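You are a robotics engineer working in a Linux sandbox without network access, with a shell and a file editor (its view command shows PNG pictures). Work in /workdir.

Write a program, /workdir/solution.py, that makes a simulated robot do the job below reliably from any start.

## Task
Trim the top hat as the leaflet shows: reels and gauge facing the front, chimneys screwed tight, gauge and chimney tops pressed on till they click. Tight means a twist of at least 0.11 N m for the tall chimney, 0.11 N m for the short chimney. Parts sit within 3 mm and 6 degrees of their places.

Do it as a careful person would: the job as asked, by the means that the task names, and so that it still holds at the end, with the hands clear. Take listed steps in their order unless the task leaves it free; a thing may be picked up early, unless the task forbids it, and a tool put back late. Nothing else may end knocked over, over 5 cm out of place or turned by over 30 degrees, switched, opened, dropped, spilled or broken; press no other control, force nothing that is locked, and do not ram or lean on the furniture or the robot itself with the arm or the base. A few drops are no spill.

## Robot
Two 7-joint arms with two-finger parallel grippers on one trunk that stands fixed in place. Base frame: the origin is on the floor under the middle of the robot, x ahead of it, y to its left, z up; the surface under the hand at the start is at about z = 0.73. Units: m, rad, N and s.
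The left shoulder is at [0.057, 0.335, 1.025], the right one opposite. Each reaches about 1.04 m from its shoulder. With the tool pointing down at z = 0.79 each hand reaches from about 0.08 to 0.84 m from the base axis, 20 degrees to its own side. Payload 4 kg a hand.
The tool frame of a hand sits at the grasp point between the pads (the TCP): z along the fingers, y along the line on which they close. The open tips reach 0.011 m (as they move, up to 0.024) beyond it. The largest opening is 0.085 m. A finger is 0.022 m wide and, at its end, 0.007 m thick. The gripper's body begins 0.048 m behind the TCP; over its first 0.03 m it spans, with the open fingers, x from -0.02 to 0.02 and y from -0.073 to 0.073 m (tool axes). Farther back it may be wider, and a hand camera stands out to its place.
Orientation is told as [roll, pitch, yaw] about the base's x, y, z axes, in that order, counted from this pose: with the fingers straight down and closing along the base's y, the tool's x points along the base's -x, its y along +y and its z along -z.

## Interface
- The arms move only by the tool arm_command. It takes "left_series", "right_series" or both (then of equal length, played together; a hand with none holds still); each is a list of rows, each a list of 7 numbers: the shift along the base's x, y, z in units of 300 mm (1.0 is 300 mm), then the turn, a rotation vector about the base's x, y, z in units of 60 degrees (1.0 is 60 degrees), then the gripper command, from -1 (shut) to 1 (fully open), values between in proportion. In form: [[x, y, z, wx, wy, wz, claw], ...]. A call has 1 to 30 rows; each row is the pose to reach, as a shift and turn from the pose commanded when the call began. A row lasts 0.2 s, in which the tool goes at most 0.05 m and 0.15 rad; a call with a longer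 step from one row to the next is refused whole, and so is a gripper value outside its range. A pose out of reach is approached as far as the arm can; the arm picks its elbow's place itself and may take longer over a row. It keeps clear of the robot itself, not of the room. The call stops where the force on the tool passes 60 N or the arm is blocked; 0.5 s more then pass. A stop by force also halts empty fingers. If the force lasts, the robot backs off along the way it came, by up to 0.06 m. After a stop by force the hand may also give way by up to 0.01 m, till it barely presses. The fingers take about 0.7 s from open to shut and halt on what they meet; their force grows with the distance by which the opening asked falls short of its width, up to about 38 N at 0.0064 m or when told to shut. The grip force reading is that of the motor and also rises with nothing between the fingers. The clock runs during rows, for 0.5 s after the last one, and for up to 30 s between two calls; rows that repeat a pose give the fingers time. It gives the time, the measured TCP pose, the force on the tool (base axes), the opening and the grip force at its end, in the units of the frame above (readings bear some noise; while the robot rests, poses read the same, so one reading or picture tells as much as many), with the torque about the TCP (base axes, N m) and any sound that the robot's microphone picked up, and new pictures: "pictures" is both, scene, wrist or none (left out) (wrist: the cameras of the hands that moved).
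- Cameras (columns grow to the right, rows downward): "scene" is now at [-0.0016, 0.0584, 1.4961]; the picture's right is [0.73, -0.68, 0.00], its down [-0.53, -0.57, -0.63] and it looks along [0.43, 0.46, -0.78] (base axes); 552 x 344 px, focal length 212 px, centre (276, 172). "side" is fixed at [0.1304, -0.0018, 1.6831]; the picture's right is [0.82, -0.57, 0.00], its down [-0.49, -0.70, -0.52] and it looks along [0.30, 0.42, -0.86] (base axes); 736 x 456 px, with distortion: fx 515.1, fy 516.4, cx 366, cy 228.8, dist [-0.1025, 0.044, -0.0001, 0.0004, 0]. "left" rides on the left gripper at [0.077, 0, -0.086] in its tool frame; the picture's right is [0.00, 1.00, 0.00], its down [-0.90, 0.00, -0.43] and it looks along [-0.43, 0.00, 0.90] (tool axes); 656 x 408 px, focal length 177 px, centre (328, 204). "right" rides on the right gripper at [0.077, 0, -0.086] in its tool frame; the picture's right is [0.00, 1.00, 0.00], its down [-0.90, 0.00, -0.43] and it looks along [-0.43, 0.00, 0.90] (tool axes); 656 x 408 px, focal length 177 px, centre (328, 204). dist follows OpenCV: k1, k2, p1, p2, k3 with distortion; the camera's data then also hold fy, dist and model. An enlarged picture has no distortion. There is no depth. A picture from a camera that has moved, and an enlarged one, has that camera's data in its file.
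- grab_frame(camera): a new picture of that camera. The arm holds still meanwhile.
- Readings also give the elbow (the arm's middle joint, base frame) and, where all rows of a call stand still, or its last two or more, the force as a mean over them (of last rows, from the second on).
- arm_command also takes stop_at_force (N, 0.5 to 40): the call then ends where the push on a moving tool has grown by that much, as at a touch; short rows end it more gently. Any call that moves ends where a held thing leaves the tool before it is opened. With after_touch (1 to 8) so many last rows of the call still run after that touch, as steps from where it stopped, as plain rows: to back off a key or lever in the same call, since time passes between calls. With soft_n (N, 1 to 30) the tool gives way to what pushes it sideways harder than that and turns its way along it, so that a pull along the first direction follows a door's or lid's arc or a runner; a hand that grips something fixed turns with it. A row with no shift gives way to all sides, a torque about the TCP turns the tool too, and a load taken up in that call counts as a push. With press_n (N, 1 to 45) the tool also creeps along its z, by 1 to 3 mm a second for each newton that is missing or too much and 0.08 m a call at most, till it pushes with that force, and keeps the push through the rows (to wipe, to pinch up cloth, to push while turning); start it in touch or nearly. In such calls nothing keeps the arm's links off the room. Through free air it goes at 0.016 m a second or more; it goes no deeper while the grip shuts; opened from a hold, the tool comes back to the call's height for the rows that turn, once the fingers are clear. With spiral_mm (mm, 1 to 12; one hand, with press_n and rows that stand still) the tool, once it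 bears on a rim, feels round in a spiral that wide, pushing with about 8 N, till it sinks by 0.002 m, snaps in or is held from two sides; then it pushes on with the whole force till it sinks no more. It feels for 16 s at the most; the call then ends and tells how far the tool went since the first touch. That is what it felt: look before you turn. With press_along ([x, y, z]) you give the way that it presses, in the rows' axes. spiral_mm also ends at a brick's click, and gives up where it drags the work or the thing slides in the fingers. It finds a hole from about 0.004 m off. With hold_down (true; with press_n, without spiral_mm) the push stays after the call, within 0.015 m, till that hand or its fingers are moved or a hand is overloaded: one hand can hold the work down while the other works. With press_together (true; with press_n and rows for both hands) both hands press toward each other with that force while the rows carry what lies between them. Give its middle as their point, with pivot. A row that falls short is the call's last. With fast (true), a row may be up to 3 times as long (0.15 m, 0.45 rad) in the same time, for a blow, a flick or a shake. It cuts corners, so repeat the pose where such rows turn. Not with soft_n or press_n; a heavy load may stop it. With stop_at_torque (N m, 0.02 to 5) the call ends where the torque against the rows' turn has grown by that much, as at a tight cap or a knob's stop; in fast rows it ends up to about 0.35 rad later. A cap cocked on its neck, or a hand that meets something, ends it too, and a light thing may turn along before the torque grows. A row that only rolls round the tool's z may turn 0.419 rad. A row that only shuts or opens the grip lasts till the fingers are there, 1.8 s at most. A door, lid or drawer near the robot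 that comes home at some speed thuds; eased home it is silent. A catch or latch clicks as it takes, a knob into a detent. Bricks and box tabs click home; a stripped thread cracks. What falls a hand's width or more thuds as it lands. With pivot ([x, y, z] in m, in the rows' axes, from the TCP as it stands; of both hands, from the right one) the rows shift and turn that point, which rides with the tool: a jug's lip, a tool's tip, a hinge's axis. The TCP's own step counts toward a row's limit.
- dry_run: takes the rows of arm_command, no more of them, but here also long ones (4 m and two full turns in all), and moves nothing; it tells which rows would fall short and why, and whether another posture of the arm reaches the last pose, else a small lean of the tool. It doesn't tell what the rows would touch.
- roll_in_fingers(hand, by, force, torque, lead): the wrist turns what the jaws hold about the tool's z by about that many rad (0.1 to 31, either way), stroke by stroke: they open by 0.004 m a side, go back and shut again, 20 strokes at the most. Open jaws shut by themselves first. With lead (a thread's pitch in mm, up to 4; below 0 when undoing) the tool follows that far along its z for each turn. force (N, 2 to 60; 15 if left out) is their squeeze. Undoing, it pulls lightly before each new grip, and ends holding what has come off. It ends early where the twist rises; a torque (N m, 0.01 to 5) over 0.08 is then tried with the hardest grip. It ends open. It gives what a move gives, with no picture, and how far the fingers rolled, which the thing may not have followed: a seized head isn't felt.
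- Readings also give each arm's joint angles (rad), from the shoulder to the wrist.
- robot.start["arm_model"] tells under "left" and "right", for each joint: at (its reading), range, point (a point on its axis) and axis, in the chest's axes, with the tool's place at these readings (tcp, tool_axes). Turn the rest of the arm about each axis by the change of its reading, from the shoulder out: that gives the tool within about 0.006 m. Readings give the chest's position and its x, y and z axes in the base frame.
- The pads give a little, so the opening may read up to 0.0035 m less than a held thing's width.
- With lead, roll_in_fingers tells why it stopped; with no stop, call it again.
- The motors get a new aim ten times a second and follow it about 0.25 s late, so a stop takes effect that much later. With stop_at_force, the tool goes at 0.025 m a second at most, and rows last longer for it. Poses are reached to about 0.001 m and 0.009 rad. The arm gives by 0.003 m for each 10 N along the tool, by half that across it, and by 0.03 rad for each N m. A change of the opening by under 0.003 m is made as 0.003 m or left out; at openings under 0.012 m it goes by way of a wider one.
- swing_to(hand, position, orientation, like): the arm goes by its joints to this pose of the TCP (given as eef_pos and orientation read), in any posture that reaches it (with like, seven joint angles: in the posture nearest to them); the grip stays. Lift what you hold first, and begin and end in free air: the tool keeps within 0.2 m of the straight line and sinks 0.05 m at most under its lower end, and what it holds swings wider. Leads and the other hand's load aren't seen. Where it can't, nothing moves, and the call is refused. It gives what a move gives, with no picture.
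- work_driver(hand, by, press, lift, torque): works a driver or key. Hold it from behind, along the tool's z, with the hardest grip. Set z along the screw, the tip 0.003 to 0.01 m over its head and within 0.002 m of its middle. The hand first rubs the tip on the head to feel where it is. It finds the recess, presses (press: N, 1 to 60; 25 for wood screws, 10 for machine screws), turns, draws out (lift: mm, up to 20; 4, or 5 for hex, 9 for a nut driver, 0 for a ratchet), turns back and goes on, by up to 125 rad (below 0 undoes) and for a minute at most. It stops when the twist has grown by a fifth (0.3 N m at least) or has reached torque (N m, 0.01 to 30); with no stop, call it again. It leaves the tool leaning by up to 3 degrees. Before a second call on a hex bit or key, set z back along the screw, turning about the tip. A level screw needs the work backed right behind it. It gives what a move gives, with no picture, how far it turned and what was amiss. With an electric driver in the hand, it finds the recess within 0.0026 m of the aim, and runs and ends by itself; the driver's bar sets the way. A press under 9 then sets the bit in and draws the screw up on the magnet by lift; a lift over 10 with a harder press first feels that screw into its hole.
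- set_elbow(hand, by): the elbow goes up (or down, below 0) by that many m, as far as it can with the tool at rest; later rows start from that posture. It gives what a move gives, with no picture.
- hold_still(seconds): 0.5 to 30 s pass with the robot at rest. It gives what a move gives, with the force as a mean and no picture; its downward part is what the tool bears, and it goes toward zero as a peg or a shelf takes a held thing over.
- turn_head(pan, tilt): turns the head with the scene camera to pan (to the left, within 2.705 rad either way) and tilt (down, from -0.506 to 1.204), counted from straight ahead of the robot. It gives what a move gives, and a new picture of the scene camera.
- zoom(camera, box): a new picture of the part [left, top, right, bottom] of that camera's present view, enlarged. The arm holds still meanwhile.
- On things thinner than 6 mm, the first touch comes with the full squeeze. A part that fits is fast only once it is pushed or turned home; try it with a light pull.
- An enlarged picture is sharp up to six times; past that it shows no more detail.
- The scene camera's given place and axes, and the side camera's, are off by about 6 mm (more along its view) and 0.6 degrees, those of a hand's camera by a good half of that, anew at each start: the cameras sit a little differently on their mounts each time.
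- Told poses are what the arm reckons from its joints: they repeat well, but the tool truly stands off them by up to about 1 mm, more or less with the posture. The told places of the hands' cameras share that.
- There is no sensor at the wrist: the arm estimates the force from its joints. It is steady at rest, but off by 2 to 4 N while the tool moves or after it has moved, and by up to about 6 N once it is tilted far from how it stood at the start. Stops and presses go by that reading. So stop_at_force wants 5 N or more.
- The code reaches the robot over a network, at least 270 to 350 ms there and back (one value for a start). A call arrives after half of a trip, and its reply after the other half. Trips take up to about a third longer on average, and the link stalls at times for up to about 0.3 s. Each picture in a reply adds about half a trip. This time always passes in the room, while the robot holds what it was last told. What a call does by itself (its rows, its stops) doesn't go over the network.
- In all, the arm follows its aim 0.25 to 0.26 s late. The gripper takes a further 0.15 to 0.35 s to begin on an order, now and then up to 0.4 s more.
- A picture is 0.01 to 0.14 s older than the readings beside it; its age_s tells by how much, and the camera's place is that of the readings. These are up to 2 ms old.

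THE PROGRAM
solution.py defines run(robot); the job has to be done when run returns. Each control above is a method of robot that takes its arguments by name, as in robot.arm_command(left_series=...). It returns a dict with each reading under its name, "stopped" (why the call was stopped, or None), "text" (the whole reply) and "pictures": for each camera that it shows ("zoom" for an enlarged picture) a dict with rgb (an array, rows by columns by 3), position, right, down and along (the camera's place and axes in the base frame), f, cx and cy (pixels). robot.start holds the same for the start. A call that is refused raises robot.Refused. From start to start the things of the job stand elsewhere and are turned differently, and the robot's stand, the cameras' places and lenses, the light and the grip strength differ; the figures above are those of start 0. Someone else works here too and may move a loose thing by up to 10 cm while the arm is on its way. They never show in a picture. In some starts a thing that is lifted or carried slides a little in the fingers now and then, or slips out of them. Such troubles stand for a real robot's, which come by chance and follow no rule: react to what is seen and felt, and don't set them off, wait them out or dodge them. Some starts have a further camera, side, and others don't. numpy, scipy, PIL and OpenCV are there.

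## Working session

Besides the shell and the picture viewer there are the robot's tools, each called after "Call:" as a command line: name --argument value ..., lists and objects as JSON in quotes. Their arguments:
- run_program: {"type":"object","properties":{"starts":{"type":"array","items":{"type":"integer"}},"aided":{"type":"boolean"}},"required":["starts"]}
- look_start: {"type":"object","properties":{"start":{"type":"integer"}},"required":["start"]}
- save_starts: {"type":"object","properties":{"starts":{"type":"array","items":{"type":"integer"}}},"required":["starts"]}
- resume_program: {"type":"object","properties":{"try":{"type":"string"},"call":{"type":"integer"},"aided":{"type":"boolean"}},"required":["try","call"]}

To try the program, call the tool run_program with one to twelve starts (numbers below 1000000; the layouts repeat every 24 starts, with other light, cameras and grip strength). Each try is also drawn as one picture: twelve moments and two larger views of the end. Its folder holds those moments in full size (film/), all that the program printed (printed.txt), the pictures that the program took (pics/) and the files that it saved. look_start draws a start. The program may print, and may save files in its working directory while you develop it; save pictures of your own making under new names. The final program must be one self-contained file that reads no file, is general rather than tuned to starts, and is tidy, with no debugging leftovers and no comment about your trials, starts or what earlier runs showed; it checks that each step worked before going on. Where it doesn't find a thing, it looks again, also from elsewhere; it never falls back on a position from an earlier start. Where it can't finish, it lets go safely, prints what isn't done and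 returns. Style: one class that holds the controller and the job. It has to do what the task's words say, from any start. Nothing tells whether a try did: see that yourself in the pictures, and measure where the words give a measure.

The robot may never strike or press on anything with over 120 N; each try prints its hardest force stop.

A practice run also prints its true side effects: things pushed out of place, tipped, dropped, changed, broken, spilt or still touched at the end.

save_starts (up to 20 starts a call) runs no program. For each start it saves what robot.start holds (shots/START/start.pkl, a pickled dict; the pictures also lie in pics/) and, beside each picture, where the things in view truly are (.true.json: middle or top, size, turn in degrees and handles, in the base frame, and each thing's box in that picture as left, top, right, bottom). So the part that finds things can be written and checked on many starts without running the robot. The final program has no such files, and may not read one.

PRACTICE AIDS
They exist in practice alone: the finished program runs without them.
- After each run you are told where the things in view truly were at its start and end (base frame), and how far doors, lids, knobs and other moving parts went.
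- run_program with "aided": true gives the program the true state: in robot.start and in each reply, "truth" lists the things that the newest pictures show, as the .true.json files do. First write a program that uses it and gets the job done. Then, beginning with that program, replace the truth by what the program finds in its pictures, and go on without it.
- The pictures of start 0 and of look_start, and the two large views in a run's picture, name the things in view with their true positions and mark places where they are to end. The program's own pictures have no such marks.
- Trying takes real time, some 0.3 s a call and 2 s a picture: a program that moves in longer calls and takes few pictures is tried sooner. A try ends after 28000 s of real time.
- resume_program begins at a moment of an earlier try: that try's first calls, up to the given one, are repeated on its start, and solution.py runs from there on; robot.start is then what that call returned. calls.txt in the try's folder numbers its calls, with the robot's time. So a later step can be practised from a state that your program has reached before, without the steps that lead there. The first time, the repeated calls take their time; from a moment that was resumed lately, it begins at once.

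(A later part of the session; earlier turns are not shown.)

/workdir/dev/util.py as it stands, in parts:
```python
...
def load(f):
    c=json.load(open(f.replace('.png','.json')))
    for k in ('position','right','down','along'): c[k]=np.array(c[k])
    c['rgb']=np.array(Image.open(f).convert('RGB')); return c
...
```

```bash
cd /workdir && cat dev/p1_geom.py dev/p2_solid.py dev/p3_motion.py
```

```text
"""Trims the top hat as its leaflet shows, with two arms and their hand cameras."""
import itertools
from types import SimpleNamespace as Record

import cv2
import numpy as np
from scipy.optimize import least_squares, linear_sum_assignment
from scipy.spatial.transform import Rotation

MM = 1e-3
DEG = np.pi / 180
X, Y, Z = np.eye(3)
FINGERS_DOWN = np.diag([-1.0, 1.0, -1.0, 1.0])


# ---------------------------------------------------------------- rigid motions (4 x 4 matrices)

def shift(*vector):
    pose = np.eye(4)
    pose[:3, 3] = np.ravel(vector)
    return pose


def turn(rotvec, about=(0, 0, 0)):
    pose = np.eye(4)
    pose[:3, :3] = Rotation.from_rotvec(rotvec).as_matrix()
    pose[:3, 3] = about - pose[:3, :3] @ about
    return pose


def inverse(pose):
    return np.linalg.inv(pose)


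def apply(pose, points):
    return np.asarray(points) @ pose[:3, :3].T + pose[:3, 3]


def unit(vector):
    return vector / (np.linalg.norm(vector, axis=-1, keepdims=True) + 1e-12)


def wrap(angle):
    return (angle + np.pi) % (2 * np.pi) - np.pi


def heading(pose):
    return np.arctan2(pose[1, 0], pose[0, 0])


def tilt(pose):
    return np.arccos(np.clip(pose[2, 2], -1, 1))


def flat_pose(x, y, z, yaw=0.0):
    return shift(x, y, z) @ turn(Z * yaw)


def difference(start, end):
    """Shift and rotation vector, in the base's axes, that lead from one pose to another."""
    return end[:3, 3] - start[:3, 3], Rotation.from_matrix(end[:3, :3] @ start[:3, :3].T).as_rotvec()


def nudge(pose, step):
    """The pose shifted by step[:3] and turned about its own origin by step[3:]."""
    return shift(step[:3]) @ turn(step[3:], pose[:3, 3]) @ pose


def between(start, end, share):
    return nudge(start, np.concatenate(difference(start, end)) * share)


# ---------------------------------------------------------------- solids (made in mm, kept in m)

def rod(radius, z0, z1, stuff, top=None, bore=0.0, at=np.eye(4), rims="both"):
    """A cylinder, cone or tube round the z axis of `at`; `rims` names the ends that show an edge."""
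    top = radius if top is None else top
    return Record(round=True, at=at, z=(z0 * MM, z1 * MM), r=(radius * MM, top * MM), bore=bore * MM,
                  stuff=stuff, rims=rims, middle=apply(at, Z * (z0 + z1) / 2 * MM),
                  size=np.hypot(max(radius, top), (z1 - z0) / 2) * MM)


def slab(outline, z0, z1, stuff, at=np.eye(4)):
    """A prism on a convex outline, given counter-clockwise."""
    corners = np.array(outline) * MM
    sides = unit(np.roll(corners, -1, 0) - corners)
    normals = np.column_stack([sides[:, 1], -sides[:, 0]])
    middle = corners.mean(0)
    return Record(round=False, at=at, z=(z0 * MM, z1 * MM), corners=corners, normals=normals,
                  offsets=np.sum(normals * corners, 1), stuff=stuff, rims="both",
                  middle=apply(at, [*middle, (z0 + z1) / 2 * MM]),
                  size=np.hypot(np.linalg.norm(corners - middle, axis=1).max(), (z1 - z0) / 2 * MM))


def box(xs, ys, zs, stuff=None, at=np.eye(4)):
    return slab([(xs[0], ys[0]), (xs[1], ys[0]), (xs[1], ys[1]), (xs[0], ys[1])], *zs, stuff, at)


def placed(solids, pose):
    return [Record(**{**vars(s), "at": pose @ s.at, "middle": apply(pose, s.middle)}) for s in solids]


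def local(solid, points):
    return (points - solid.at[:3, 3]) @ solid.at[:3, :3]


def distance(solid, points):
    """How far points are outside a solid; below zero inside it."""
    q = local(solid, points)
    (z0, z1), z = solid.z, q[..., 2]
    if solid.round:
        radial = np.hypot(q[..., 0], q[..., 1])
        wall = radial - np.interp(z, solid.z, solid.r)
        side = np.maximum(wall, solid.bore - radial) if solid.bore else wall
    else:
        side = np.max(q[..., :2] @ solid.normals.T - solid.offsets, -1)
    end = np.maximum(z0 - z, z - z1)
    return np.hypot(np.maximum(side, 0), np.maximum(end, 0)) + np.minimum(np.maximum(side, end), 0)


def hidden(solids, points, eye, skin=0.15 * MM):
    """Which points have one of the solids between them and the eye."""
    result = np.zeros(len(points), bool)
    sight = unit(points - eye)
    for solid in solids:
        near = np.linalg.norm(np.cross(solid.middle - eye, sight), axis=1) < solid.size
        index = np.flatnonzero(near & ~result)
        if not len(index):
            continue
        start = local(solid, points[index])
        ray = local(solid, eye) - start + 1e-12
        ends = (np.array([[solid.z[0] + skin], [solid.z[1] - skin]]) - start[:, 2]) / ray[:, 2]
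        enter, leave = np.maximum(ends.min(0), 0), np.minimum(ends.max(0), 1)
        if solid.round:
            slope = (solid.r[1] - solid.r[0]) / (solid.z[1] - solid.z[0])
            wall, growth = solid.r[0] - skin + slope * (start[:, 2] - solid.z[0]), slope * ray[:, 2]
            square = np.sum(ray[:, :2] ** 2, 1) - growth ** 2 + 1e-15
            closest = (wall * growth - np.sum(start[:, :2] * ray[:, :2], 1)) / square
            t = np.array([enter, leave, np.clip(closest, enter, np.maximum(enter, leave))])
            radial = np.hypot(start[:, 0] + t * ray[:, 0], start[:, 1] + t * ray[:, 1])
            hit = np.any(radial < wall + t * growth, 0) & (radial.max(0) > solid.bore + skin * bool(solid.bore))
        else:
            rate = ray[:, :2] @ solid.normals.T
            t = (solid.offsets - skin - start[:, :2] @ solid.normals.T) / rate
            enter = np.maximum(enter, np.where(rate < 0, t, 0).max(1))
            leave = np.minimum(leave, np.where(rate > 0, t, 1).min(1))
            hit = True
        result[index] = hit & (enter < leave)
    return result


def circle(radius, z, spacing):
    angle = np.linspace(0, 2 * np.pi, max(8, int(2 * np.pi * radius / spacing)), endpoint=False)
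    c, s = np.cos(angle), np.sin(angle)
    return np.column_stack([radius * c, radius * s, z + 0 * c]), np.column_stack([-s, c, 0 * c])


def segment(start, end, spacing):
    count = int(np.linalg.norm(end - start) / spacing + 0.5)
    share = (np.arange(count)[:, None] + 0.5) / max(count, 1)
    return start + share * (end - start), np.tile(unit(end - start), (count, 1))


def outline(solid, eye, spacing):
    """Points on a solid's rims and on its silhouette from the eye, with the direction of the edge."""
    ends = {"both": (0, 1), "foot": (0,), "top": (1,), "none": ()}[solid.rims]
    lines = [(np.zeros((0, 3)), np.zeros((0, 3)))]
    if solid.round:
        for end in ends:
            lines += [circle(r, solid.z[end], spacing) for r in (solid.r[end], solid.bore) if r]
        e = local(solid, eye)
        slope = (solid.r[1] - solid.r[0]) / (solid.z[1] - solid.z[0])
        cosine = (solid.r[0] + slope * (e[2] - solid.z[0])) / (np.hypot(e[0], e[1]) + 1e-9)
        if abs(cosine) < 1:
            for angle in np.arctan2(e[1], e[0]) + np.arccos(cosine) * np.array([1, -1]):
                a, b = (np.array([r * np.cos(angle), r * np.sin(angle), z]) for r, z in zip(solid.r, solid.z))
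                lines.append(segment(a, b, spacing))
    else:
        for a, b in zip(solid.corners, np.roll(solid.corners, -1, 0)):
            lines += [segment(np.r_[a, solid.z[end]], np.r_[b, solid.z[end]], spacing) for end in ends]
    points, directions = (np.concatenate(column) for column in zip(*lines))
    return apply(solid.at, points), directions @ solid.at[:3, :3].T


def edges(solids, eye, spacing, screens=()):
    """The edges of the solids that the eye can see past the solids themselves and the screens."""
    lines = [outline(solid, eye, spacing) for solid in solids if solid.stuff]
    points, directions = (np.concatenate(column) for column in zip(*lines))
    shown = ~hidden([*solids, *screens], points, eye)
    return points[shown], directions[shown]


def surface(solid, spacing):
    """Points spread over a solid's side and ends."""
    levels = np.linspace(*solid.z, max(2, int(np.ceil((solid.z[1] - solid.z[0]) / spacing)) + 1))
    if solid.round:
        rings = [(np.interp(z, solid.z, solid.r), z) for z in levels]
        rings += [(r, z) for z, wall in zip(solid.z, solid.r)
                  for r in np.arange(wall - spacing, solid.bore, -spacing)]
        points = np.concatenate([circle(r, z, spacing)[0] for r, z in rings])
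    else:
        corners = solid.corners
        rim = np.concatenate([np.linspace(a, b, int(np.ceil(np.linalg.norm(b - a) / spacing)), endpoint=False)
                              for a, b in zip(corners, np.roll(corners, -1, 0))])
        axes = [np.arange(low + spacing / 2, high, spacing) for low, high in zip(corners.min(0), corners.max(0))]
        face = np.stack(np.meshgrid(*axes), -1).reshape(-1, 2)
        face = face[np.max(face @ solid.normals.T - solid.offsets, 1) < 0]
        layers = [(rim, z) for z in levels] + [(face, z) for z in solid.z]
        points = np.concatenate([np.column_stack([flat, np.full(len(flat), z)]) for flat, z in layers])
    return apply(solid.at, points)


UPPER_ARM, FOREARM, WRIST = 0.4208, 0.3143, 0.3095
SHOULDERS = {"left": np.array([0.06, 0.33, 1.025]), "right": np.array([0.06, -0.33, 1.025])}
CAMERA = shift(0.077, 0, -0.086) @ turn(Y * -25.5 * DEG) @ turn(Z * 90 * DEG)


def arm_state(hand, poses):
    """Stretch (shoulder to wrist), wrist bend and spin of the hand for tool poses, elbow up."""
    axis, side = poses[..., :3, 2], poses[..., :3, 0]
    wrist = poses[..., :3, 3] - WRIST * axis - SHOULDERS[hand]
    stretch = np.linalg.norm(wrist, axis=-1, keepdims=True)
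    out = wrist / stretch
    along = np.minimum((UPPER_ARM ** 2 + stretch ** 2 - FOREARM ** 2) / (2 * stretch), UPPER_ARM)
    elbow = out * along + unit(Z - out * out[..., 2:]) * np.sqrt(UPPER_ARM ** 2 - along ** 2)
    forearm = unit(wrist - elbow)
    cosine = np.sum(forearm * axis, -1)
    outward = unit(forearm - axis * cosine[..., None])
    spin = np.arctan2(np.sum(np.cross(outward, side) * axis, -1), np.sum(outward * side, -1))
    return stretch[..., 0], np.arccos(np.clip(cosine, -1, 1)), spin


def reachable(hand, poses, spare=0.0):
    stretch, bend, spin = arm_state(hand, poses)
    return (stretch < 0.729 - spare) & (stretch > 0.3) & (bend > 0.35) & (bend < 1.95) & (abs(spin) < 2.7)


def with_spin(hand, pose, spin):
    return pose @ turn(Z * (spin - arm_state(hand, pose)[2]))


def arc(hand, start, end, spin, count):
    """Poses from start to end on which wrist, tool axis and spin all change evenly."""
    wrists = [pose[:3, 3] - WRIST * pose[:3, 2] for pose in (start, end)]
    normal = np.cross(start[:3, 2], end[:3, 2])
    swing = unit(normal) * np.arctan2(np.linalg.norm(normal), start[:3, 2] @ end[:3, 2])
    last_spin = arm_state(hand, end)[2]
    poses = []
    for share in np.linspace(0, 1, count + 1):
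        pose = turn(swing * share) @ start
        pose[:3, 3] = wrists[0] + (wrists[1] - wrists[0]) * share + WRIST * pose[:3, 2]
        poses.append(with_spin(hand, pose, spin + (last_spin - spin) * share))
    return poses


def paced(poses, speed, rate):
    """Poses 0.2 s apart along a path, at most at that speed and turning rate, easing in and out."""
    steps = [difference(a, b) for a, b in zip(poses, poses[1:])]
    cost = np.cumsum([0] + [max(np.linalg.norm(d) / speed, np.linalg.norm(w) / rate, 1e-9) / 0.2
                            for d, w in steps])
    count = int(np.ceil(cost[-1] + 1)) if cost[-1] > 0.5 else 1
    weights = np.ones(count)
    weights[[0, -1]] = 0.5
    rows = []
    for mark in np.cumsum(weights) / weights.sum() * cost[-1]:
        i = min(np.searchsorted(cost, mark), len(cost) - 1)
        rows.append(between(poses[i - 1], poses[i], (mark - cost[i - 1]) / (cost[i] - cost[i - 1])))
    return rows


def leaning(lean, azimuth, yaw):
    """A tool orientation whose wrist leans toward the azimuth."""
    return turn(lean * np.array([-np.sin(azimuth), np.cos(azimuth), 0])) @ turn(Z * yaw) @ FINGERS_DOWN
```

```bash
cd /workdir && cat dev/p4_see.py dev/devbase.py dev/t4.py dev/e1.py dev/viz.py dev/util.py dev/sheet.py
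```

```text
# ---------------------------------------------------------------- pictures

def make_view(picture, camera, screens=()):
    """A picture with its camera's pose and the fields that the searches read."""
    rgb = picture["rgb"].astype(np.float32)
    smooth = cv2.GaussianBlur(np.log(rgb + 30), (0, 0), 0.9)
    gx, gy = (cv2.Sobel(smooth, cv2.CV_32F, *order, scale=1 / 8) for order in ((1, 0), (0, 1)))
    xx, yy, xy = (np.sum(product, 2) for product in (gx * gx, gy * gy, gx * gy))
    noise = max(float(np.percentile(xx + yy, 40)), 2e-5)
    return Record(camera=camera, f=picture["f"], centre=np.array([picture["cx"], picture["cy"]]) - 0.5,
                  size=np.array(rgb.shape[1::-1]), colour=cv2.GaussianBlur(rgb, (0, 0), 0.9), screens=screens,
                  gradient=np.dstack([xx - yy, 2 * xy, xx + yy]), noise=noise)


def project(view, points, camera=None):
    camera = view.camera if camera is None else camera
    q = (points - camera[:3, 3]) @ camera[:3, :3]
    return view.centre + view.f * q[..., :2] / np.maximum(q[..., 2:], 1e-3)


def inside(view, pixels, border=3):
    return np.all((pixels > border) & (pixels < view.size - 1 - border), -1)


def sample(field, pixels):
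    grid = pixels.astype(np.float32).reshape(-1, pixels.shape[-2], 2)
    return cv2.remap(field, grid, None, cv2.INTER_LINEAR).reshape(*pixels.shape[:-1], -1)


def seen_edges(view, solids, pose, pitch, screens=()):
    """Visible edge points about `pitch` pixels apart, their pixels and the edges' normals there."""
    eye, solids = view.camera[:3, 3], placed(solids, pose)
    spacing = pitch * np.linalg.norm(pose[:3, 3] - eye) / view.f
    points, directions = edges(solids, eye, spacing, [*view.screens, *screens])
    pixels = project(view, points)
    tangent = unit(project(view, points + directions * 1e-4) - pixels)
    return points, pixels, tangent[:, ::-1] * (1, -1)


def doubled(normals):
    return np.column_stack([normals[:, 0] ** 2 - normals[:, 1] ** 2, 2 * normals[:, 0] * normals[:, 1]])


def match_edges(view, pixels, normals, reach):
    """For each edge point the offset along its normal of the picture's likeliest edge, and its quality."""
    steps = np.arange(-int(2 * reach) - 2, int(2 * reach) + 3)
    g = sample(view.gradient, pixels[:, None] + steps[:, None] * normals[:, None])
    aligned = np.sum(g[..., :2] * doubled(normals)[:, None], -1)
    strength = np.sqrt(np.maximum(aligned + g[..., 2], 0))
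    before, here, after = strength[:, :-2], strength[:, 1:-1], strength[:, 2:]
    quality = np.maximum(aligned / (g[..., 2] + 12 * view.noise), 0)[:, 1:-1] ** 2
    quality *= (here >= before) & (here > after)
    best = np.argmax(quality * here ** 0.3 * np.exp(-0.5 * (steps[1:-1] / reach) ** 2), 1)
    rows = np.arange(len(best))
    a, b, c = before[rows, best], here[rows, best], after[rows, best]
    return steps[1:-1][best] + np.clip(0.5 * (a - c) / (a - 2 * b + c - 1e-12), -0.5, 0.5), quality[rows, best]


def fit_edges(views, solids, model, spread, screens=(), reaches=(6, 4, 2.5, 1.5, 1.5)):
    """Finds the parameters with which the solids' edges lie on the pictures' edges.

    model(parameters) gives the solids' pose and each view's camera; `spread` is how far each
    parameter is likely to be from zero. Returns the parameters and the share of edges that fit.
    """
    spread, x = np.array(spread), np.zeros(len(spread))
    share = 0.0
    for reach in reaches:
        pose, cameras = model(x * spread)
        matches = []
        for view, camera in zip(views, cameras):
            view = Record(**{**vars(view), "camera": camera})
            points, pixels, normals = seen_edges(view, solids, pose, 4, screens)
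            keep = inside(view, pixels, 2 * reach + 3)
            if keep.sum() < 12:
                return x * spread, 0.0
            offset, quality = match_edges(view, pixels[keep], normals[keep], reach)
            goal = pixels[keep] + offset[:, None] * normals[keep]
            matches.append((apply(inverse(pose), points[keep]), goal, normals[keep], quality))
        quality = np.concatenate([match[3] for match in matches])

        def misfit(x):
            pose, cameras = model(x * spread)
            return np.concatenate([np.sum((project(view, apply(pose, points), camera) - goal) * normals, 1)
                                   for view, camera, (points, goal, normals, _) in zip(views, cameras, matches)])

        error = misfit(x)
        slope = np.column_stack([(misfit(x + 1e-3 * e) - error) * 1e3 for e in np.eye(len(x))])
        step = np.zeros(len(x))
        for _ in range(6):
            weight = 0.15 * quality / (1 + ((error + slope @ step) / (0.6 * reach)) ** 2) ** 2
            step = -np.linalg.solve(slope.T @ (slope * weight[:, None]) + np.eye(len(x)),
                                    slope.T @ (weight * error) + x)
        x = x + step
        share = np.mean(np.sqrt(quality) * np.exp(-0.5 * (misfit(x) / 1.3) ** 2))
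    return x * spread, share


def fit_pose(views, solids, pose, spread, screens=(), **options):
    """Refines a pose; `spread` is the doubt about its shift and its turn, in the views' axes."""
    cameras = [view.camera for view in views]
    step, share = fit_edges(views, solids, lambda x: (nudge(pose, x), cameras), spread, screens, **options)
    return nudge(pose, step), share


import time, pickle
class Dev:
    def __init__(self, robot):
        self.robot = robot; self.reply = robot.start; self.t0=time.time()
        self.aim = {h: self.tool(h) for h in SHOULDERS}
        self.claw = {h: -1.0 if self.reply[h+'_finger_force'] > 8 else min(1., self.reply[h+'_gripper_width']/0.0425-1) for h in SHOULDERS}
        self.shots=[]
    def call(self, name, **args):
        reply = getattr(self.robot, name)(**args)
        if "left_eef_pos" in reply: self.reply = reply
        return reply
    def tool(self, hand):
        pose = shift(self.reply[hand + "_eef_pos"])
        pose[:3, :3] = Rotation.from_euler("xyz", self.reply[hand + "_orientation"]).as_matrix()
        return pose @ FINGERS_DOWN
    def spin(self, hand):
        spin = arm_state(hand, self.aim[hand])[2]
        joint = self.reply[hand + "_joint angles"][6] * (1 if hand == "left" else -1)
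        return joint + wrap(spin - joint)
    def play(self, hand, poses, **options):
        for first in range(0, len(poses), 30):
            chunk = poses[first:first + 30]
            rows = [[*(d / 0.3), *(w / (60 * DEG)), self.claw[hand]] for d, w in (difference(self.aim[hand], p) for p in chunk)]
            reply = self.call("arm_command", **{hand + "_series": np.round(rows, 6).tolist()}, **options)
            self.aim[hand] = chunk[-1]
            if reply["stopped"] or "out of reach" in reply["text"] or "press_n" in options or "soft_n" in options:
                self.aim[hand] = self.tool(hand)
                self.rep(hand,'  !')
                return False
        return True
    def line(self, hand, goal, speed=0.2, **options):
        return self.play(hand, paced([self.aim[hand], goal], speed, 0.7), **options)
    def go(self, hand, goal):
        return self.play(hand, paced(arc(hand, self.aim[hand], goal, self.spin(hand), 24), 0.24, 0.72))
    def grip(self, hand, width):
        self.claw[hand] = float(np.clip(width / 0.0425 - 1, -1, 1))
        self.play(hand, [self.aim[hand]])
        return self.reply[hand + "_gripper_width"]
    def zoom(self, hand, point, mag, tag=''):
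        q = apply(inverse(self.tool(hand) @ CAMERA), point)
        w, h = 328 / mag, 204 / mag
        u = np.clip(328 + 177 * q[0] / q[2], w, 656 - w); v = np.clip(204 + 177 * q[1] / q[2], h, 408 - h)
        r = self.call("zoom", camera=hand, box=[float(u - w), float(v - h), float(u + w), float(v + h)])
        p = r["pictures"]["zoom"]
        self.shots.append(dict(p, tag=tag, hand=hand, tool=self.tool(hand), width=self.reply[hand+'_gripper_width'], truth=r.get('truth')))
        return r
    def save(self): pickle.dump(self.shots, open('shots.pkl','wb'))
    def truth(self, name, r=None):
        return [t for t in (r or self.robot.start)['truth'] if name in t['name']]
    def rep(self, h, tag=''):
        r = self.reply; d,w=difference(self.aim[h], self.tool(h))
        print(tag, 't', r['time'], 'wall %.0f'%(time.time()-self.t0), 'p', r[h+'_eef_pos'], 'err', np.round(d*1e3,1), np.round(w/DEG,1), 'F', r[h+'_wrist_force'], 'M', r[h+'_moment'], 'w', r[h+'_gripper_width'], 'ff', r[h+'_finger_force'], 'j3,7', r[h+'_joint angles'][2], r[h+'_joint angles'][6], 'spin %.2f'%self.spin(h), '|', r['stopped'] or '', ' '.join(l for l in r['text'].split('\n') if not l.startswith(('left_','right_','time','chest','head','left joints','right joints'))))
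    def hatpose(self, r=None):
        t=self.truth('felt', r)[0]
        return flat_pose(t['centre'][0], t['centre'][1], 0.739, t['yaw']*DEG)
    def view(self, hand, target, dist, lean=0., az=None, spin=0.):
        target=np.array(target)
        if az is None: az=np.arctan2(*(SHOULDERS[hand]-target)[1::-1])
        for extra in np.arange(0,70,5)*DEG:
            T=leaning(lean+extra, az, 0); cam=target-dist*T[:3,2]
            for _ in range(4):
                T[:3,3]=cam-T[:3,:3]@CAMERA[:3,3]; T=with_spin(hand,T,spin)
            if reachable(hand,T,0.005): return T
        print('no view', hand, target); return None
    def park(self, hand):
        s=SHOULDERS[hand]; self.go(hand, with_spin(hand, shift(s[0]+0.27, s[1]*1.3, 1.08) @ FINGERS_DOWN, np.clip(self.spin(hand),-2,2)))
def run(robot):
    b=Dev(robot); H=b.hatpose()
    far=H[0,3]>0.6
    b.park('right'); b.rep('right')
    top=apply(H,[0,0.01,0.096])
    for lean,spin in ((0,1.6),(0.0,0),(0.5,0),(0.3,-1.6)):
        T=b.view('left',top,0.21,lean,None,spin*np.sign(b.spin('left')) if not b.shots else spin*sg)
        if not b.shots: sg=np.sign(b.spin('left'))
        b.go('left',T); b.rep('left'); b.zoom('left',top,2.2,'hat'); b.rep('left')
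    bd=np.array(b.truth('hatband')[0]['centre']) if b.truth('hatband') else apply(H,[-0.33,0,0])
    b.go('left',b.view('left',apply(H,[-0.33,0,0]),0.36)); b.zoom('left',apply(H,[-0.33,0,0]),1.8,'bandsurvey')
    b.go('left',b.view('left',bd,0.27,0.3)); b.zoom('left',bd,2.2,'band')
    for x,y in ((0.1,-0.12),(0.3,-0.08),(0.3,0.16)):
        p=apply(H,[x,y,0]); T=b.view('left',p,0.36)
        if T is None: continue
        b.go('left',T); b.rep('left'); b.zoom('left',p,2.2,'survey')
    b.save()
for f in ('p1_geom','p2_solid','p3_motion','p4_see','viz'): exec(open(f'/workdir/dev/{f}.py').read())
def hat(R=83,top=96,sx=32,sy=20,sr=4,sh=14):
    return [rod(R,4,top,'felt',rims='top')]+[s for x in (-sx,sx) for s in (rod(sr,top,top+sh-0.8,'brass',at=shift(x*MM,sy*MM,0),rims='foot'),rod(sr,top+sh-0.8,top+sh,'brass',top=sr-0.8,at=shift(x*MM,sy*MM,0),rims='top'))]
if __name__=='__main__':
  ims=[]
  for s in (3,4):
    S=pickle.load(open(f'runs/007_start{s}/shots.pkl','rb'))[:4]
    t=[t for t in S[0]['truth'] if 'felt' in t['name']][0]
    H=flat_pose(*t['centre'][:2],0.739,t['yaw']*DEG)
    V=[make_view(p,p['tool']@CAMERA) for p in S]
    print(np.round(S[0]['position']-V[0].camera[:3,3],4), np.round(S[0]['along']-V[0].camera[:3,2],4), S[0]['f']/2.2)
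    def model(x):
        M=nudge(CAMERA,x[6:]); return nudge(H,x[:6]),[p['tool']@M for p in S]
    x,sh=fit_edges(V,hat(),model,[3e-3,3e-3,1e-3,1e-4,1e-4,0.03]+[4e-3]*3+[0.008]*3,reaches=(15,12,9,6,4,3,2,1.5,1.5))
    print(np.round(x*1e3,2),sh)
    P,C=model(x)
    for v,c in zip(V,C): v.camera=c
    ims+=[draw(v,[(hat(),P)]) for v in V[1:]]
  sheet(ims,'dev/a.png',3)
import sys,pickle; sys.path.insert(0,'/workdir/dev')
from util import *
def draw(view, items, scale=1, gamma=0.8):
    im=(255*(view.colour/255)**gamma).astype(np.uint8)
    im=cv2.resize(im,None,fx=scale,fy=scale,interpolation=cv2.INTER_CUBIC)
    for solids,pose in items:
        P,px,n=seen_edges(view,solids,pose,4)
        for q in px[inside(view,px,0)]:
            x,y=((q+0.5)*scale).astype(int); im[y:y+max(1,scale//2+1),x:x+max(1,scale//2+1)]=(0,255,0)
    return im
import json, numpy as np, cv2, glob, sys
from PIL import Image, ImageDraw
sys.path.insert(0,'/workdir/dev')
from sheet import sheet
def load(f):
    c=json.load(open(f.replace('.png','.json')))
    for k in ('position','right','down','along'): c[k]=np.array(c[k])
    c['rgb']=np.array(Image.open(f).convert('RGB')); return c
def proj(c,P):
    d=np.asarray(P)-c['position']; z=d@c['along']
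    return np.stack([c['cx']+c['f']*(d@c['right'])/z,c['cy']+c['f']*(d@c['down'])/z],-1)
def ortho(c,O,U,V,ur,vr,s,step=10,gamma=1.0):
    """plane O+u U+v V (mm) with a grid; s px per mm"""
    u=np.arange(ur[0],ur[1],1/s); v=np.arange(vr[1],vr[0],-1/s)
    P=np.array(O)+u[None,:,None]*np.array(U)/1000+v[:,None,None]*np.array(V)/1000
    q=(proj(c,P)-0.5).astype(np.float32)
    im=cv2.remap(c['rgb'],q[...,0],q[...,1],cv2.INTER_CUBIC)
    im=(255*(im/255.)**gamma).astype(np.uint8)
    o=im.copy()
    for a in range(int(np.ceil(ur[0]/step))*step,int(ur[1]),step):
        x=int(round((a-ur[0])*s)); cv2.line(o,(x,0),(x,im.shape[0]),(0,255,255),1); cv2.putText(im,str(a),(x+2,10),0,0.33,(0,255,0))
    for a in range(int(np.ceil(vr[0]/step))*step,int(vr[1]),step):
        y=int(round((vr[1]-a)*s)); cv2.line(o,(0,y),(im.shape[1],y),(0,255,255),1); cv2.putText(im,str(a),(2,y-2),0,0.33,(0,255,0))
    return cv2.addWeighted(im,0.75,o,0.25,0)
import sys
from PIL import Image, ImageDraw
def sheet(files, out, cols=3, w=None, labels=None):
    ims=[Image.open(f).convert('RGB') if isinstance(f,str) else Image.fromarray(f) for f in files]
    if w: ims=[i.resize((w,int(i.height*w/i.width)),Image.LANCZOS) for i in ims]
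    W=max(i.width for i in ims);H=max(i.height for i in ims)
    rows=(len(ims)+cols-1)//cols
    S=Image.new('RGB',(W*cols,H*rows))
    for k,i in enumerate(ims):
        S.paste(i,((k%cols)*W,(k//cols)*H))
        lab=labels[k] if labels else (files[k][-30:] if isinstance(files[k],str) else str(k))
        ImageDraw.Draw(S).text(((k%cols)*W+3,(k//cols)*H+3),lab,fill=(0,255,255))
    S.save(out)
if __name__=='__main__':
    sheet(sys.argv[4:],sys.argv[1],int(sys.argv[2]),int(sys.argv[3]) or None)
```

View /workdir/start0/pics/000_side.png

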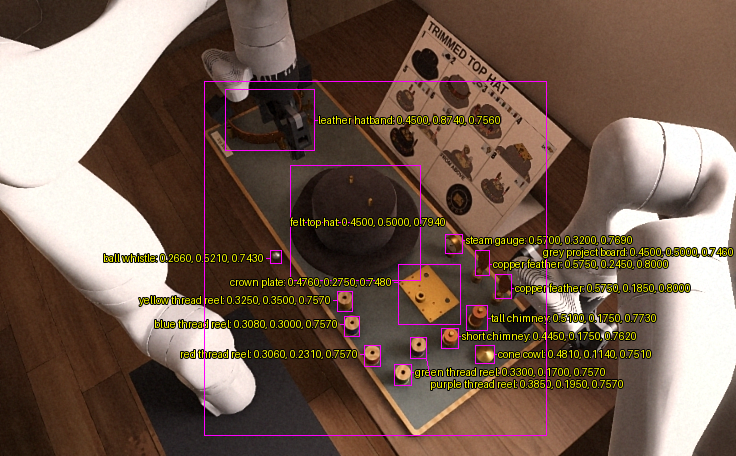

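```bash
cd /workdir && ls runs/003_start0/pics runs/005_start0/pics runs/006_start0/pics runs/007_start3 runs/007_start3/pics shots/0 shots/0/pics; cat shots/0/pics/000_side.true.json | head -120
```

```text
runs/003_start0/pics:
000_left.json
000_left.png
000_right.json
000_right.png
000_scene.json
000_scene.png
000_side.json
000_side.png
002_left.json
002_left.png
003_zoom.json
003_zoom.png
004_zoom.json
004_zoom.png
005_zoom.json
005_zoom.png
006_zoom.json
006_zoom.png
007_zoom.json
007_zoom.png
008_zoom.json
008_zoom.png
010_zoom.json
010_zoom.png
011_zoom.json
011_zoom.png
012_zoom.json
012_zoom.png
013_zoom.json
013_zoom.png
014_zoom.json
014_zoom.png
018_zoom.json
018_zoom.png
020_zoom.json
020_zoom.png
021_zoom.json
021_zoom.png
025_zoom.json
025_zoom.png
026_zoom.json
026_zoom.png
027_zoom.json
027_zoom.png
028_zoom.json
028_zoom.png
029_zoom.json
029_zoom.png
030_zoom.json
030_zoom.png
031_zoom.json
031_zoom.png

runs/005_start0/pics:
000_left.json
000_left.png
000_right.json
000_right.png
000_scene.json
000_scene.png
000_side.json
000_side.png
012_zoom.json
012_zoom.png
014_zoom.json
014_zoom.png
015_zoom.json
015_zoom.png
018_zoom.json
018_zoom.png
019_zoom.json
019_zoom.png
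021_zoom.json
021_zoom.png
037_zoom.json
037_zoom.png
039_zoom.json
039_zoom.png
042_zoom.json
042_zoom.png
044_zoom.json
044_zoom.png
059_zoom.json
059_zoom.png
061_zoom.json
061_zoom.png
064_zoom.json
064_zoom.png
066_zoom.json
066_zoom.png
081_zoom.json
081_zoom.png
083_zoom.json
083_zoom.png
086_zoom.json
086_zoom.png
088_zoom.json
088_zoom.png
103_zoom.json
103_zoom.png
105_zoom.json
105_zoom.png
108_zoom.json
108_zoom.png
110_zoom.json
110_zoom.png
124_zoom.json
124_zoom.png
127_zoom.json
127_zoom.png
129_zoom.json
129_zoom.png
132_zoom.json
132_zoom.png
145_zoom.json
145_zoom.png
148_zoom.json
148_zoom.png
150_zoom.json
150_zoom.png
152_zoom.json
152_zoom.png

runs/006_start0/pics:
000_left.json
000_left.png
000_right.json
000_right.png
000_scene.json
000_scene.png
000_side.json
000_side.png
025_zoom.json
025_zoom.png
028_zoom.json
028_zoom.png
030_zoom.json
030_zoom.png
033_zoom.json
033_zoom.png
049_zoom.json
049_zoom.png
051_zoom.json
051_zoom.png
054_zoom.json
054_zoom.png
056_zoom.json
056_zoom.png
071_zoom.json
071_zoom.png
074_zoom.json
074_zoom.png
077_zoom.json
077_zoom.png
079_zoom.json
079_zoom.png
094_zoom.json
094_zoom.png
096_zoom.json
096_zoom.png
099_zoom.json
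099_zoom.png
101_zoom.json
101_zoom.png
113_scene.json
113_scene.png
114_zoom.json
114_zoom.png
116_zoom.json
116_zoom.png
118_zoom.json
118_zoom.png
121_zoom.json
121_zoom.png

runs/007_start3:
calls.txt
film
film.png
pics
printed.txt
shots.pkl
solution.py

runs/007_start3/pics:
000_left.json
000_left.png
000_right.json
000_right.png
000_scene.json
000_scene.png
000_side.json
000_side.png
003_zoom.json
003_zoom.png
006_zoom.json
006_zoom.png
009_zoom.json
009_zoom.png
011_zoom.json
011_zoom.png
014_zoom.json
014_zoom.png
016_zoom.json
016_zoom.png
019_zoom.json
019_zoom.png
021_zoom.json
021_zoom.png
024_zoom.json
024_zoom.png

shots/0:
pics
start.pkl

shots/0/pics:
000_left.json
000_left.png
000_left.true.json
000_right.json
000_right.png
000_right.true.json
000_scene.json
000_scene.png
000_scene.true.json
000_side.json
000_side.png
000_side.true.json
{"time_s": 0.0, "things": [{"name": "felt top hat", "centre": [0.45, 0.5, 0.794], "size": [0.28, 0.28, 0.11], "yaw": -90.0, "tilt": 0, "foot_top_z": [0.739, 0.849], "box": [290, 165, 420, 280]}, {"name": "leather hatband", "centre": [0.45, 0.874, 0.756], "size": [0.197, 0.215, 0.034], "yaw": 45.0, "tilt": 0, "foot_top_z": [0.739, 0.773], "box": [225, 89, 314, 150]}, {"name": "red thread reel", "centre": [0.306, 0.231, 0.757], "size": [0.027, 0.028, 0.036], "yaw": -172.0, "tilt": 0, "foot_top_z": [0.739, 0.775], "box": [364, 345, 380, 366]}, {"name": "yellow thread reel", "centre": [0.325, 0.35, 0.757], "size": [0.027, 0.028, 0.036], "yaw": -90.0, "tilt": 0, "foot_top_z": [0.739, 0.775], "box": [337, 291, 352, 311]}, {"name": "green thread reel", "centre": [0.33, 0.17, 0.757], "size": [0.027, 0.028, 0.036], "yaw": -90.0, "tilt": 0, "foot_top_z": [0.739, 0.775], "box": [394, 364, 411, 385]}, {"name": "blue thread reel", "centre":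 [0.308, 0.3, 0.757], "size": [0.027, 0.028, 0.036], "yaw": -67.0, "tilt": 0, "foot_top_z": [0.739, 0.775], "box": [344, 316, 359, 336]}, {"name": "purple thread reel", "centre": [0.385, 0.195, 0.757], "size": [0.027, 0.028, 0.036], "yaw": -90.0, "tilt": 0, "foot_top_z": [0.739, 0.775], "box": [410, 337, 426, 358]}, {"name": "copper feather", "centre": [0.575, 0.245, 0.8], "size": [0.026, 0.014, 0.122], "yaw": -90.0, "tilt": 0, "foot_top_z": [0.739, 0.861], "box": [475, 250, 489, 275]}, {"name": "copper feather", "centre": [0.575, 0.185, 0.8], "size": [0.026, 0.014, 0.122], "yaw": -90.0, "tilt": 0, "foot_top_z": [0.739, 0.861], "box": [495, 274, 511, 298]}, {"name": "crown plate", "centre": [0.476, 0.275, 0.748], "size": [0.104, 0.076, 0.019], "yaw": -90.0, "tilt": 0, "foot_top_z": [0.739, 0.758], "box": [398, 264, 460, 324]}, {"name": "tall chimney", "centre": [0.51, 0.175, 0.773], "size": [0.027, 0.028, 0.068], "yaw": -90.0, "tilt": 0, "foot_top_z": [0.739, 0.807], "box": [466, 305, 487, 330]}, {"name": "cone cowl", "centre": [0.481, 0.114, 0.751], "size": [0.034, 0.034, 0.024], "yaw": -6.0, "tilt": 0, "foot_top_z": [0.739, 0.763], "box": [475, 345, 494, 363]}, {"name": "short chimney", "centre": [0.445, 0.175, 0.762], "size": [0.027, 0.028, 0.046], "yaw": -90.0, "tilt": 0, "foot_top_z": [0.739, 0.785], "box": [441, 328, 458, 348]}, {"name": "ball whistle", "centre": [0.266, 0.521, 0.743], "size": [0.022, 0.022, 0.026], "yaw": -118.0, "tilt": 0, "foot_top_z": [0.73, 0.756], "box": [270, 250, 281, 263]}, {"name": "steam gauge", "centre": [0.57, 0.32, 0.769], "size": [0.038, 0.014, 0.06], "yaw": -90.0, "tilt": 0, "foot_top_z": [0.739, 0.799], "box": [445, 234, 462, 253]}, {"name": "grey project board", "centre": [0.45, 0.5, 0.746], "size": [0.86, 0.33, 0.033], "yaw": -90.0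, "tilt": 0, "foot_top_z": [0.73, 0.763], "box": [204, 81, 546, 435]}]}
```

```bash
cd /workdir && python3 dev/sheet.py dev/a.png 3 560 runs/003_start0/pics/00{3,4,5,6,7,8}_zoom.png runs/003_start0/pics/01{0,1,2}_zoom.png; cat dev/t1.py
```

```text
def run(robot):
    b=B(robot)
    print(robot.start['truth'])
    # leaflet
    r=b.aim('left',[0.73,0.5,0.86],0.36,0,np.radians(-25))
    print(r['text']); print(r.keys())
    b.call('grab_frame',camera='left')
    for box in ([228,120,428,245],[228,200,428,325]):
        b.call('zoom',camera='left',box=box)
    for v in (150,195,240):
        for u in (270,328,386):
            b.call('zoom',camera='left',box=[u-54,v-34,u+54,v+34])
    b.move('left',[0.45,0.5,1.05],down(0))
    b.aim('left',[0.45,0.874,0.76],0.27,0)
    b.zoom('left',[0.45,0.874,0.76],2.0)
    b.aim('left',[0.45,0.5,0.82],0.27,0)
    b.zoom('left',[0.45,0.5,0.80],1.7)
    b.zoom('left',[0.45,0.5,0.85],6)
    b.move('left',[0.35,0.6,1.05],down(0))
    b.aim('right',[0.5,0.2,0.77],0.30,0,np.radians(-20))
    for n in ['crown','tall','short','cone','gauge','feather','purple']:
        b.zoom('right',b.truth(n)[0]['centre'],6 if n not in('crown','feather') else 4)
```

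View /workdir/dev/a.png

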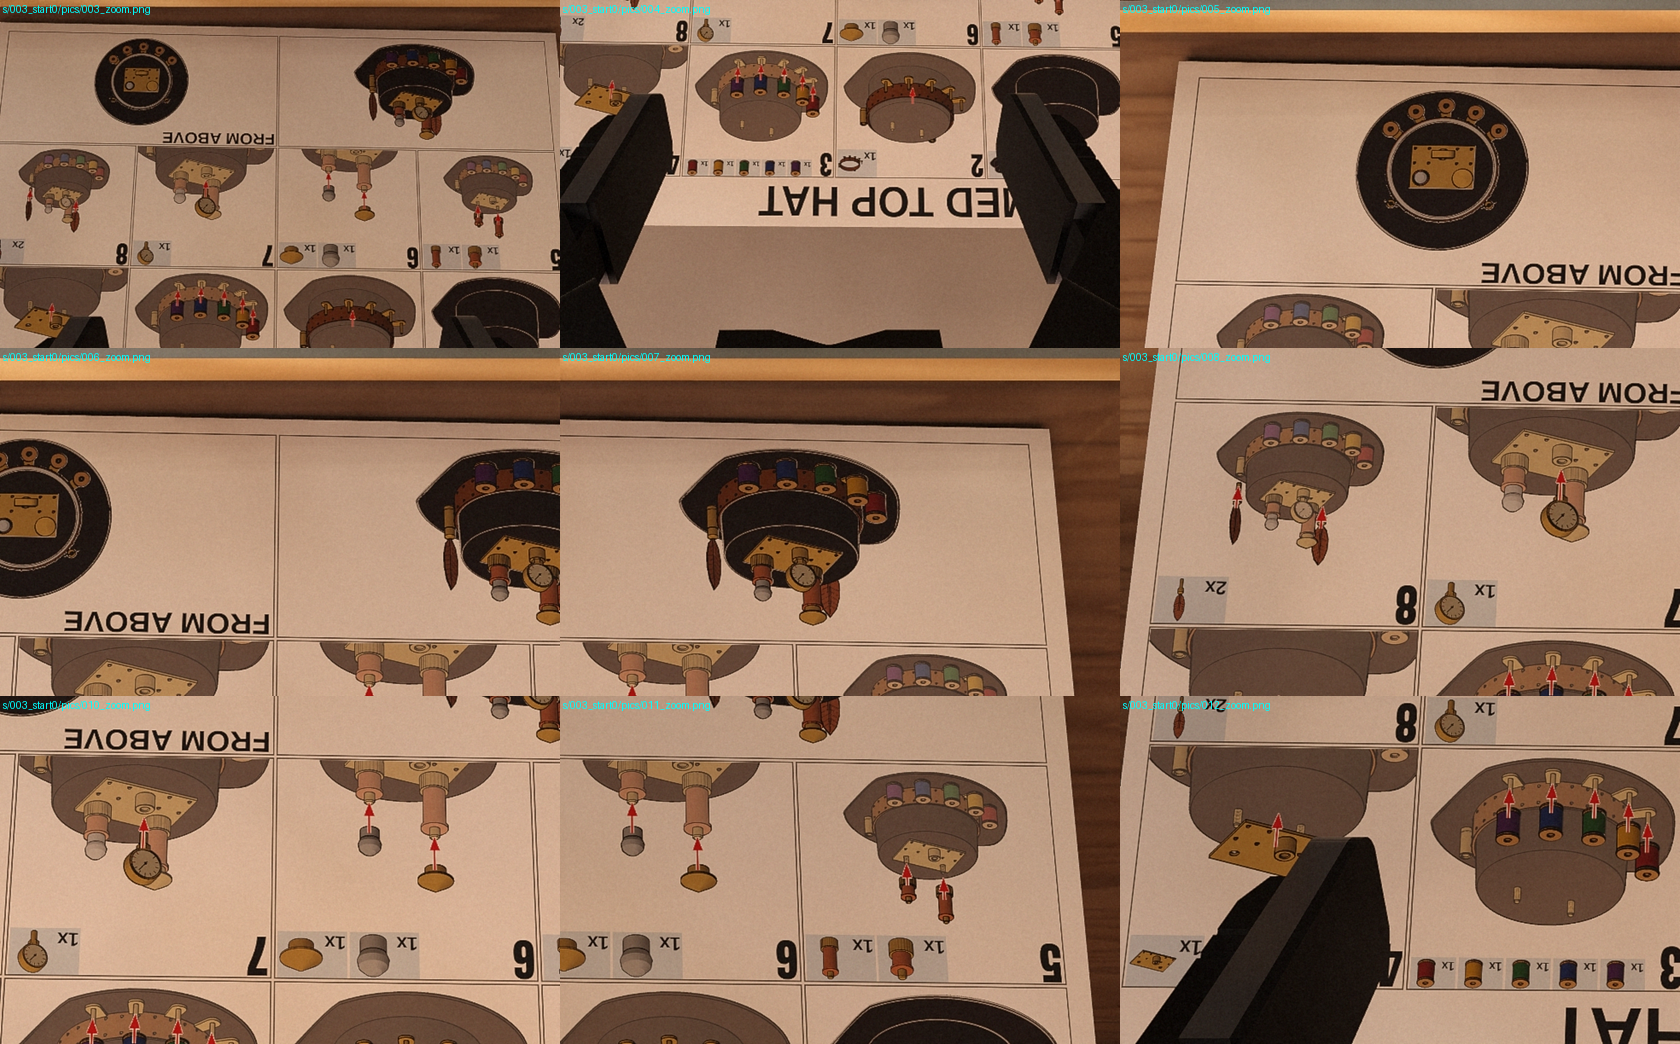

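```bash
cd /workdir && python3 - <<'E'
import json,glob,numpy as np
for s in range(12):
    T={}
    for f in glob.glob(f'shots/{s}/pics/*.true.json'):
        for t in json.load(open(f))['things']: T[t['name']+str(t['centre']) if 'feather' in t['name'] else t['name']]=t
    h=T['felt top hat']; c=np.array(h['centre'][:2]); a=np.radians(h['yaw']); R=np.array([[np.cos(a),-np.sin(a)],[np.sin(a),np.cos(a)]])
    out=f"{s}: hat {c} {h['yaw']} | "
    for k in ('leather hatband','crown plate','cone cowl','ball whistle','steam gauge','short chimney','tall chimney'):
        if k in T:
            t=T[k]; p=(np.array(t['centre'][:2])-c)@R*1000
            out+=f"{k.split()[0][:4] if 'hatband' not in k else 'band'}({p[0]:.0f},{p[1]:.0f},y{(t['yaw']-h['yaw']+180)%360-180:.0f},t{t['tilt']}) "
    print(out)
E
```

```text
0: hat [0.45 0.5 ] -90.0 | band(-374,0,y135,t0) crow(225,26,y0,t0) cone(386,31,y84,t0) ball(-21,-184,y-28,t0) stea(180,120,y0,t0) shor(325,-5,y0,t0) tall(325,60,y0,t0) 
1: hat [0.431 0.545] -90.0 | band(-370,6,y57,t0) crow(205,25,y86,t0) cone(394,-55,y23,t0) ball(397,8,y-75,t0) stea(179,120,y0,t0) shor(332,7,y-40,t91) tall(325,60,y0,t0) 
2: hat [0.742 0.106] -135.0 | band(-303,1,y54,t0) crow(225,27,y0,t0) cone(383,-62,y-24,t0) ball(231,-191,y67,t0) stea(180,120,y0,t0) shor(325,-5,y0,t0) tall(325,60,y0,t0) 
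3: hat [ 0.731 -0.027] -135.0 | band(-357,62,y159,t0) crow(431,9,y-57,t0) cone(327,273,y59,t0) ball(415,-91,y100,t0) stea(181,119,y0,t0) shor(325,-7,y0,t0) tall(326,57,y0,t0) 
4: hat [0.788 0.091] -135.0 | band(-322,4,y119,t0) crow(224,28,y0,t0) cone(413,11,y119,t0) ball(358,-51,y-1,t0) stea(178,122,y0,t0) shor(325,-2,y0,t0) tall(324,62,y0,t0) 
5: hat [0.75  0.055] -136.0 | band(-320,11,y88,t0) crow(331,214,y57,t5) cone(404,-37,y93,t0) ball(199,-1,y-149,t0) stea(180,120,y0,t0) shor(325,-5,y0,t0) tall(324,61,y0,t0) 
6: hat [0.45 0.5 ] -90.0 | band(-321,-19,y-66,t0) crow(225,26,y0,t0) cone(352,-185,y4,t58) ball(265,-189,y94,t0) stea(180,120,y0,t0) shor(325,-5,y0,t0) tall(325,60,y0,t0) 
7: hat [0.4  0.55] -90.0 | band(-323,-67,y-50,t0) crow(414,59,y-68,t0) cone(260,-178,y-166,t0) ball(340,198,y-16,t0) stea(180,120,y0,t0) shor(325,-5,y0,t0) tall(325,60,y0,t0) 
8: hat [0.742 0.035] -135.0 | band(-307,-62,y148,t0) crow(414,-111,y-5,t0) cone(23,-178,y-166,t0) ball(215,-191,y-32,t0) stea(180,120,y0,t0) shor(335,-14,y119,t91) tall(325,60,y0,t0) 
9: hat [0.437 0.493] -90.0 | band(-275,14,y-93,t0) crow(225,26,y0,t0) cone(205,282,y-104,t0) ball(397,-52,y-156,t0) stea(180,120,y0,t0) shor(325,-5,y0,t0) tall(325,60,y0,t0) 
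10: hat [0.757 0.004] -135.0 | band(-297,-18,y-169,t0) crow(304,202,y-91,t6) cone(377,37,y-50,t0) ball(392,-30,y128,t0) stea(179,121,y0,t0) shor(325,-4,y0,t0) tall(325,62,y0,t0) 
11: hat [0.39  0.605] -89.0 | band(-360,12,y48,t0) crow(224,25,y0,t0) cone(392,-49,y160,t0) ball(312,274,y10,t0) stea(203,100,y-26,t90) shor(335,8,y-154,t91) tall(325,58,y0,t0) 
```

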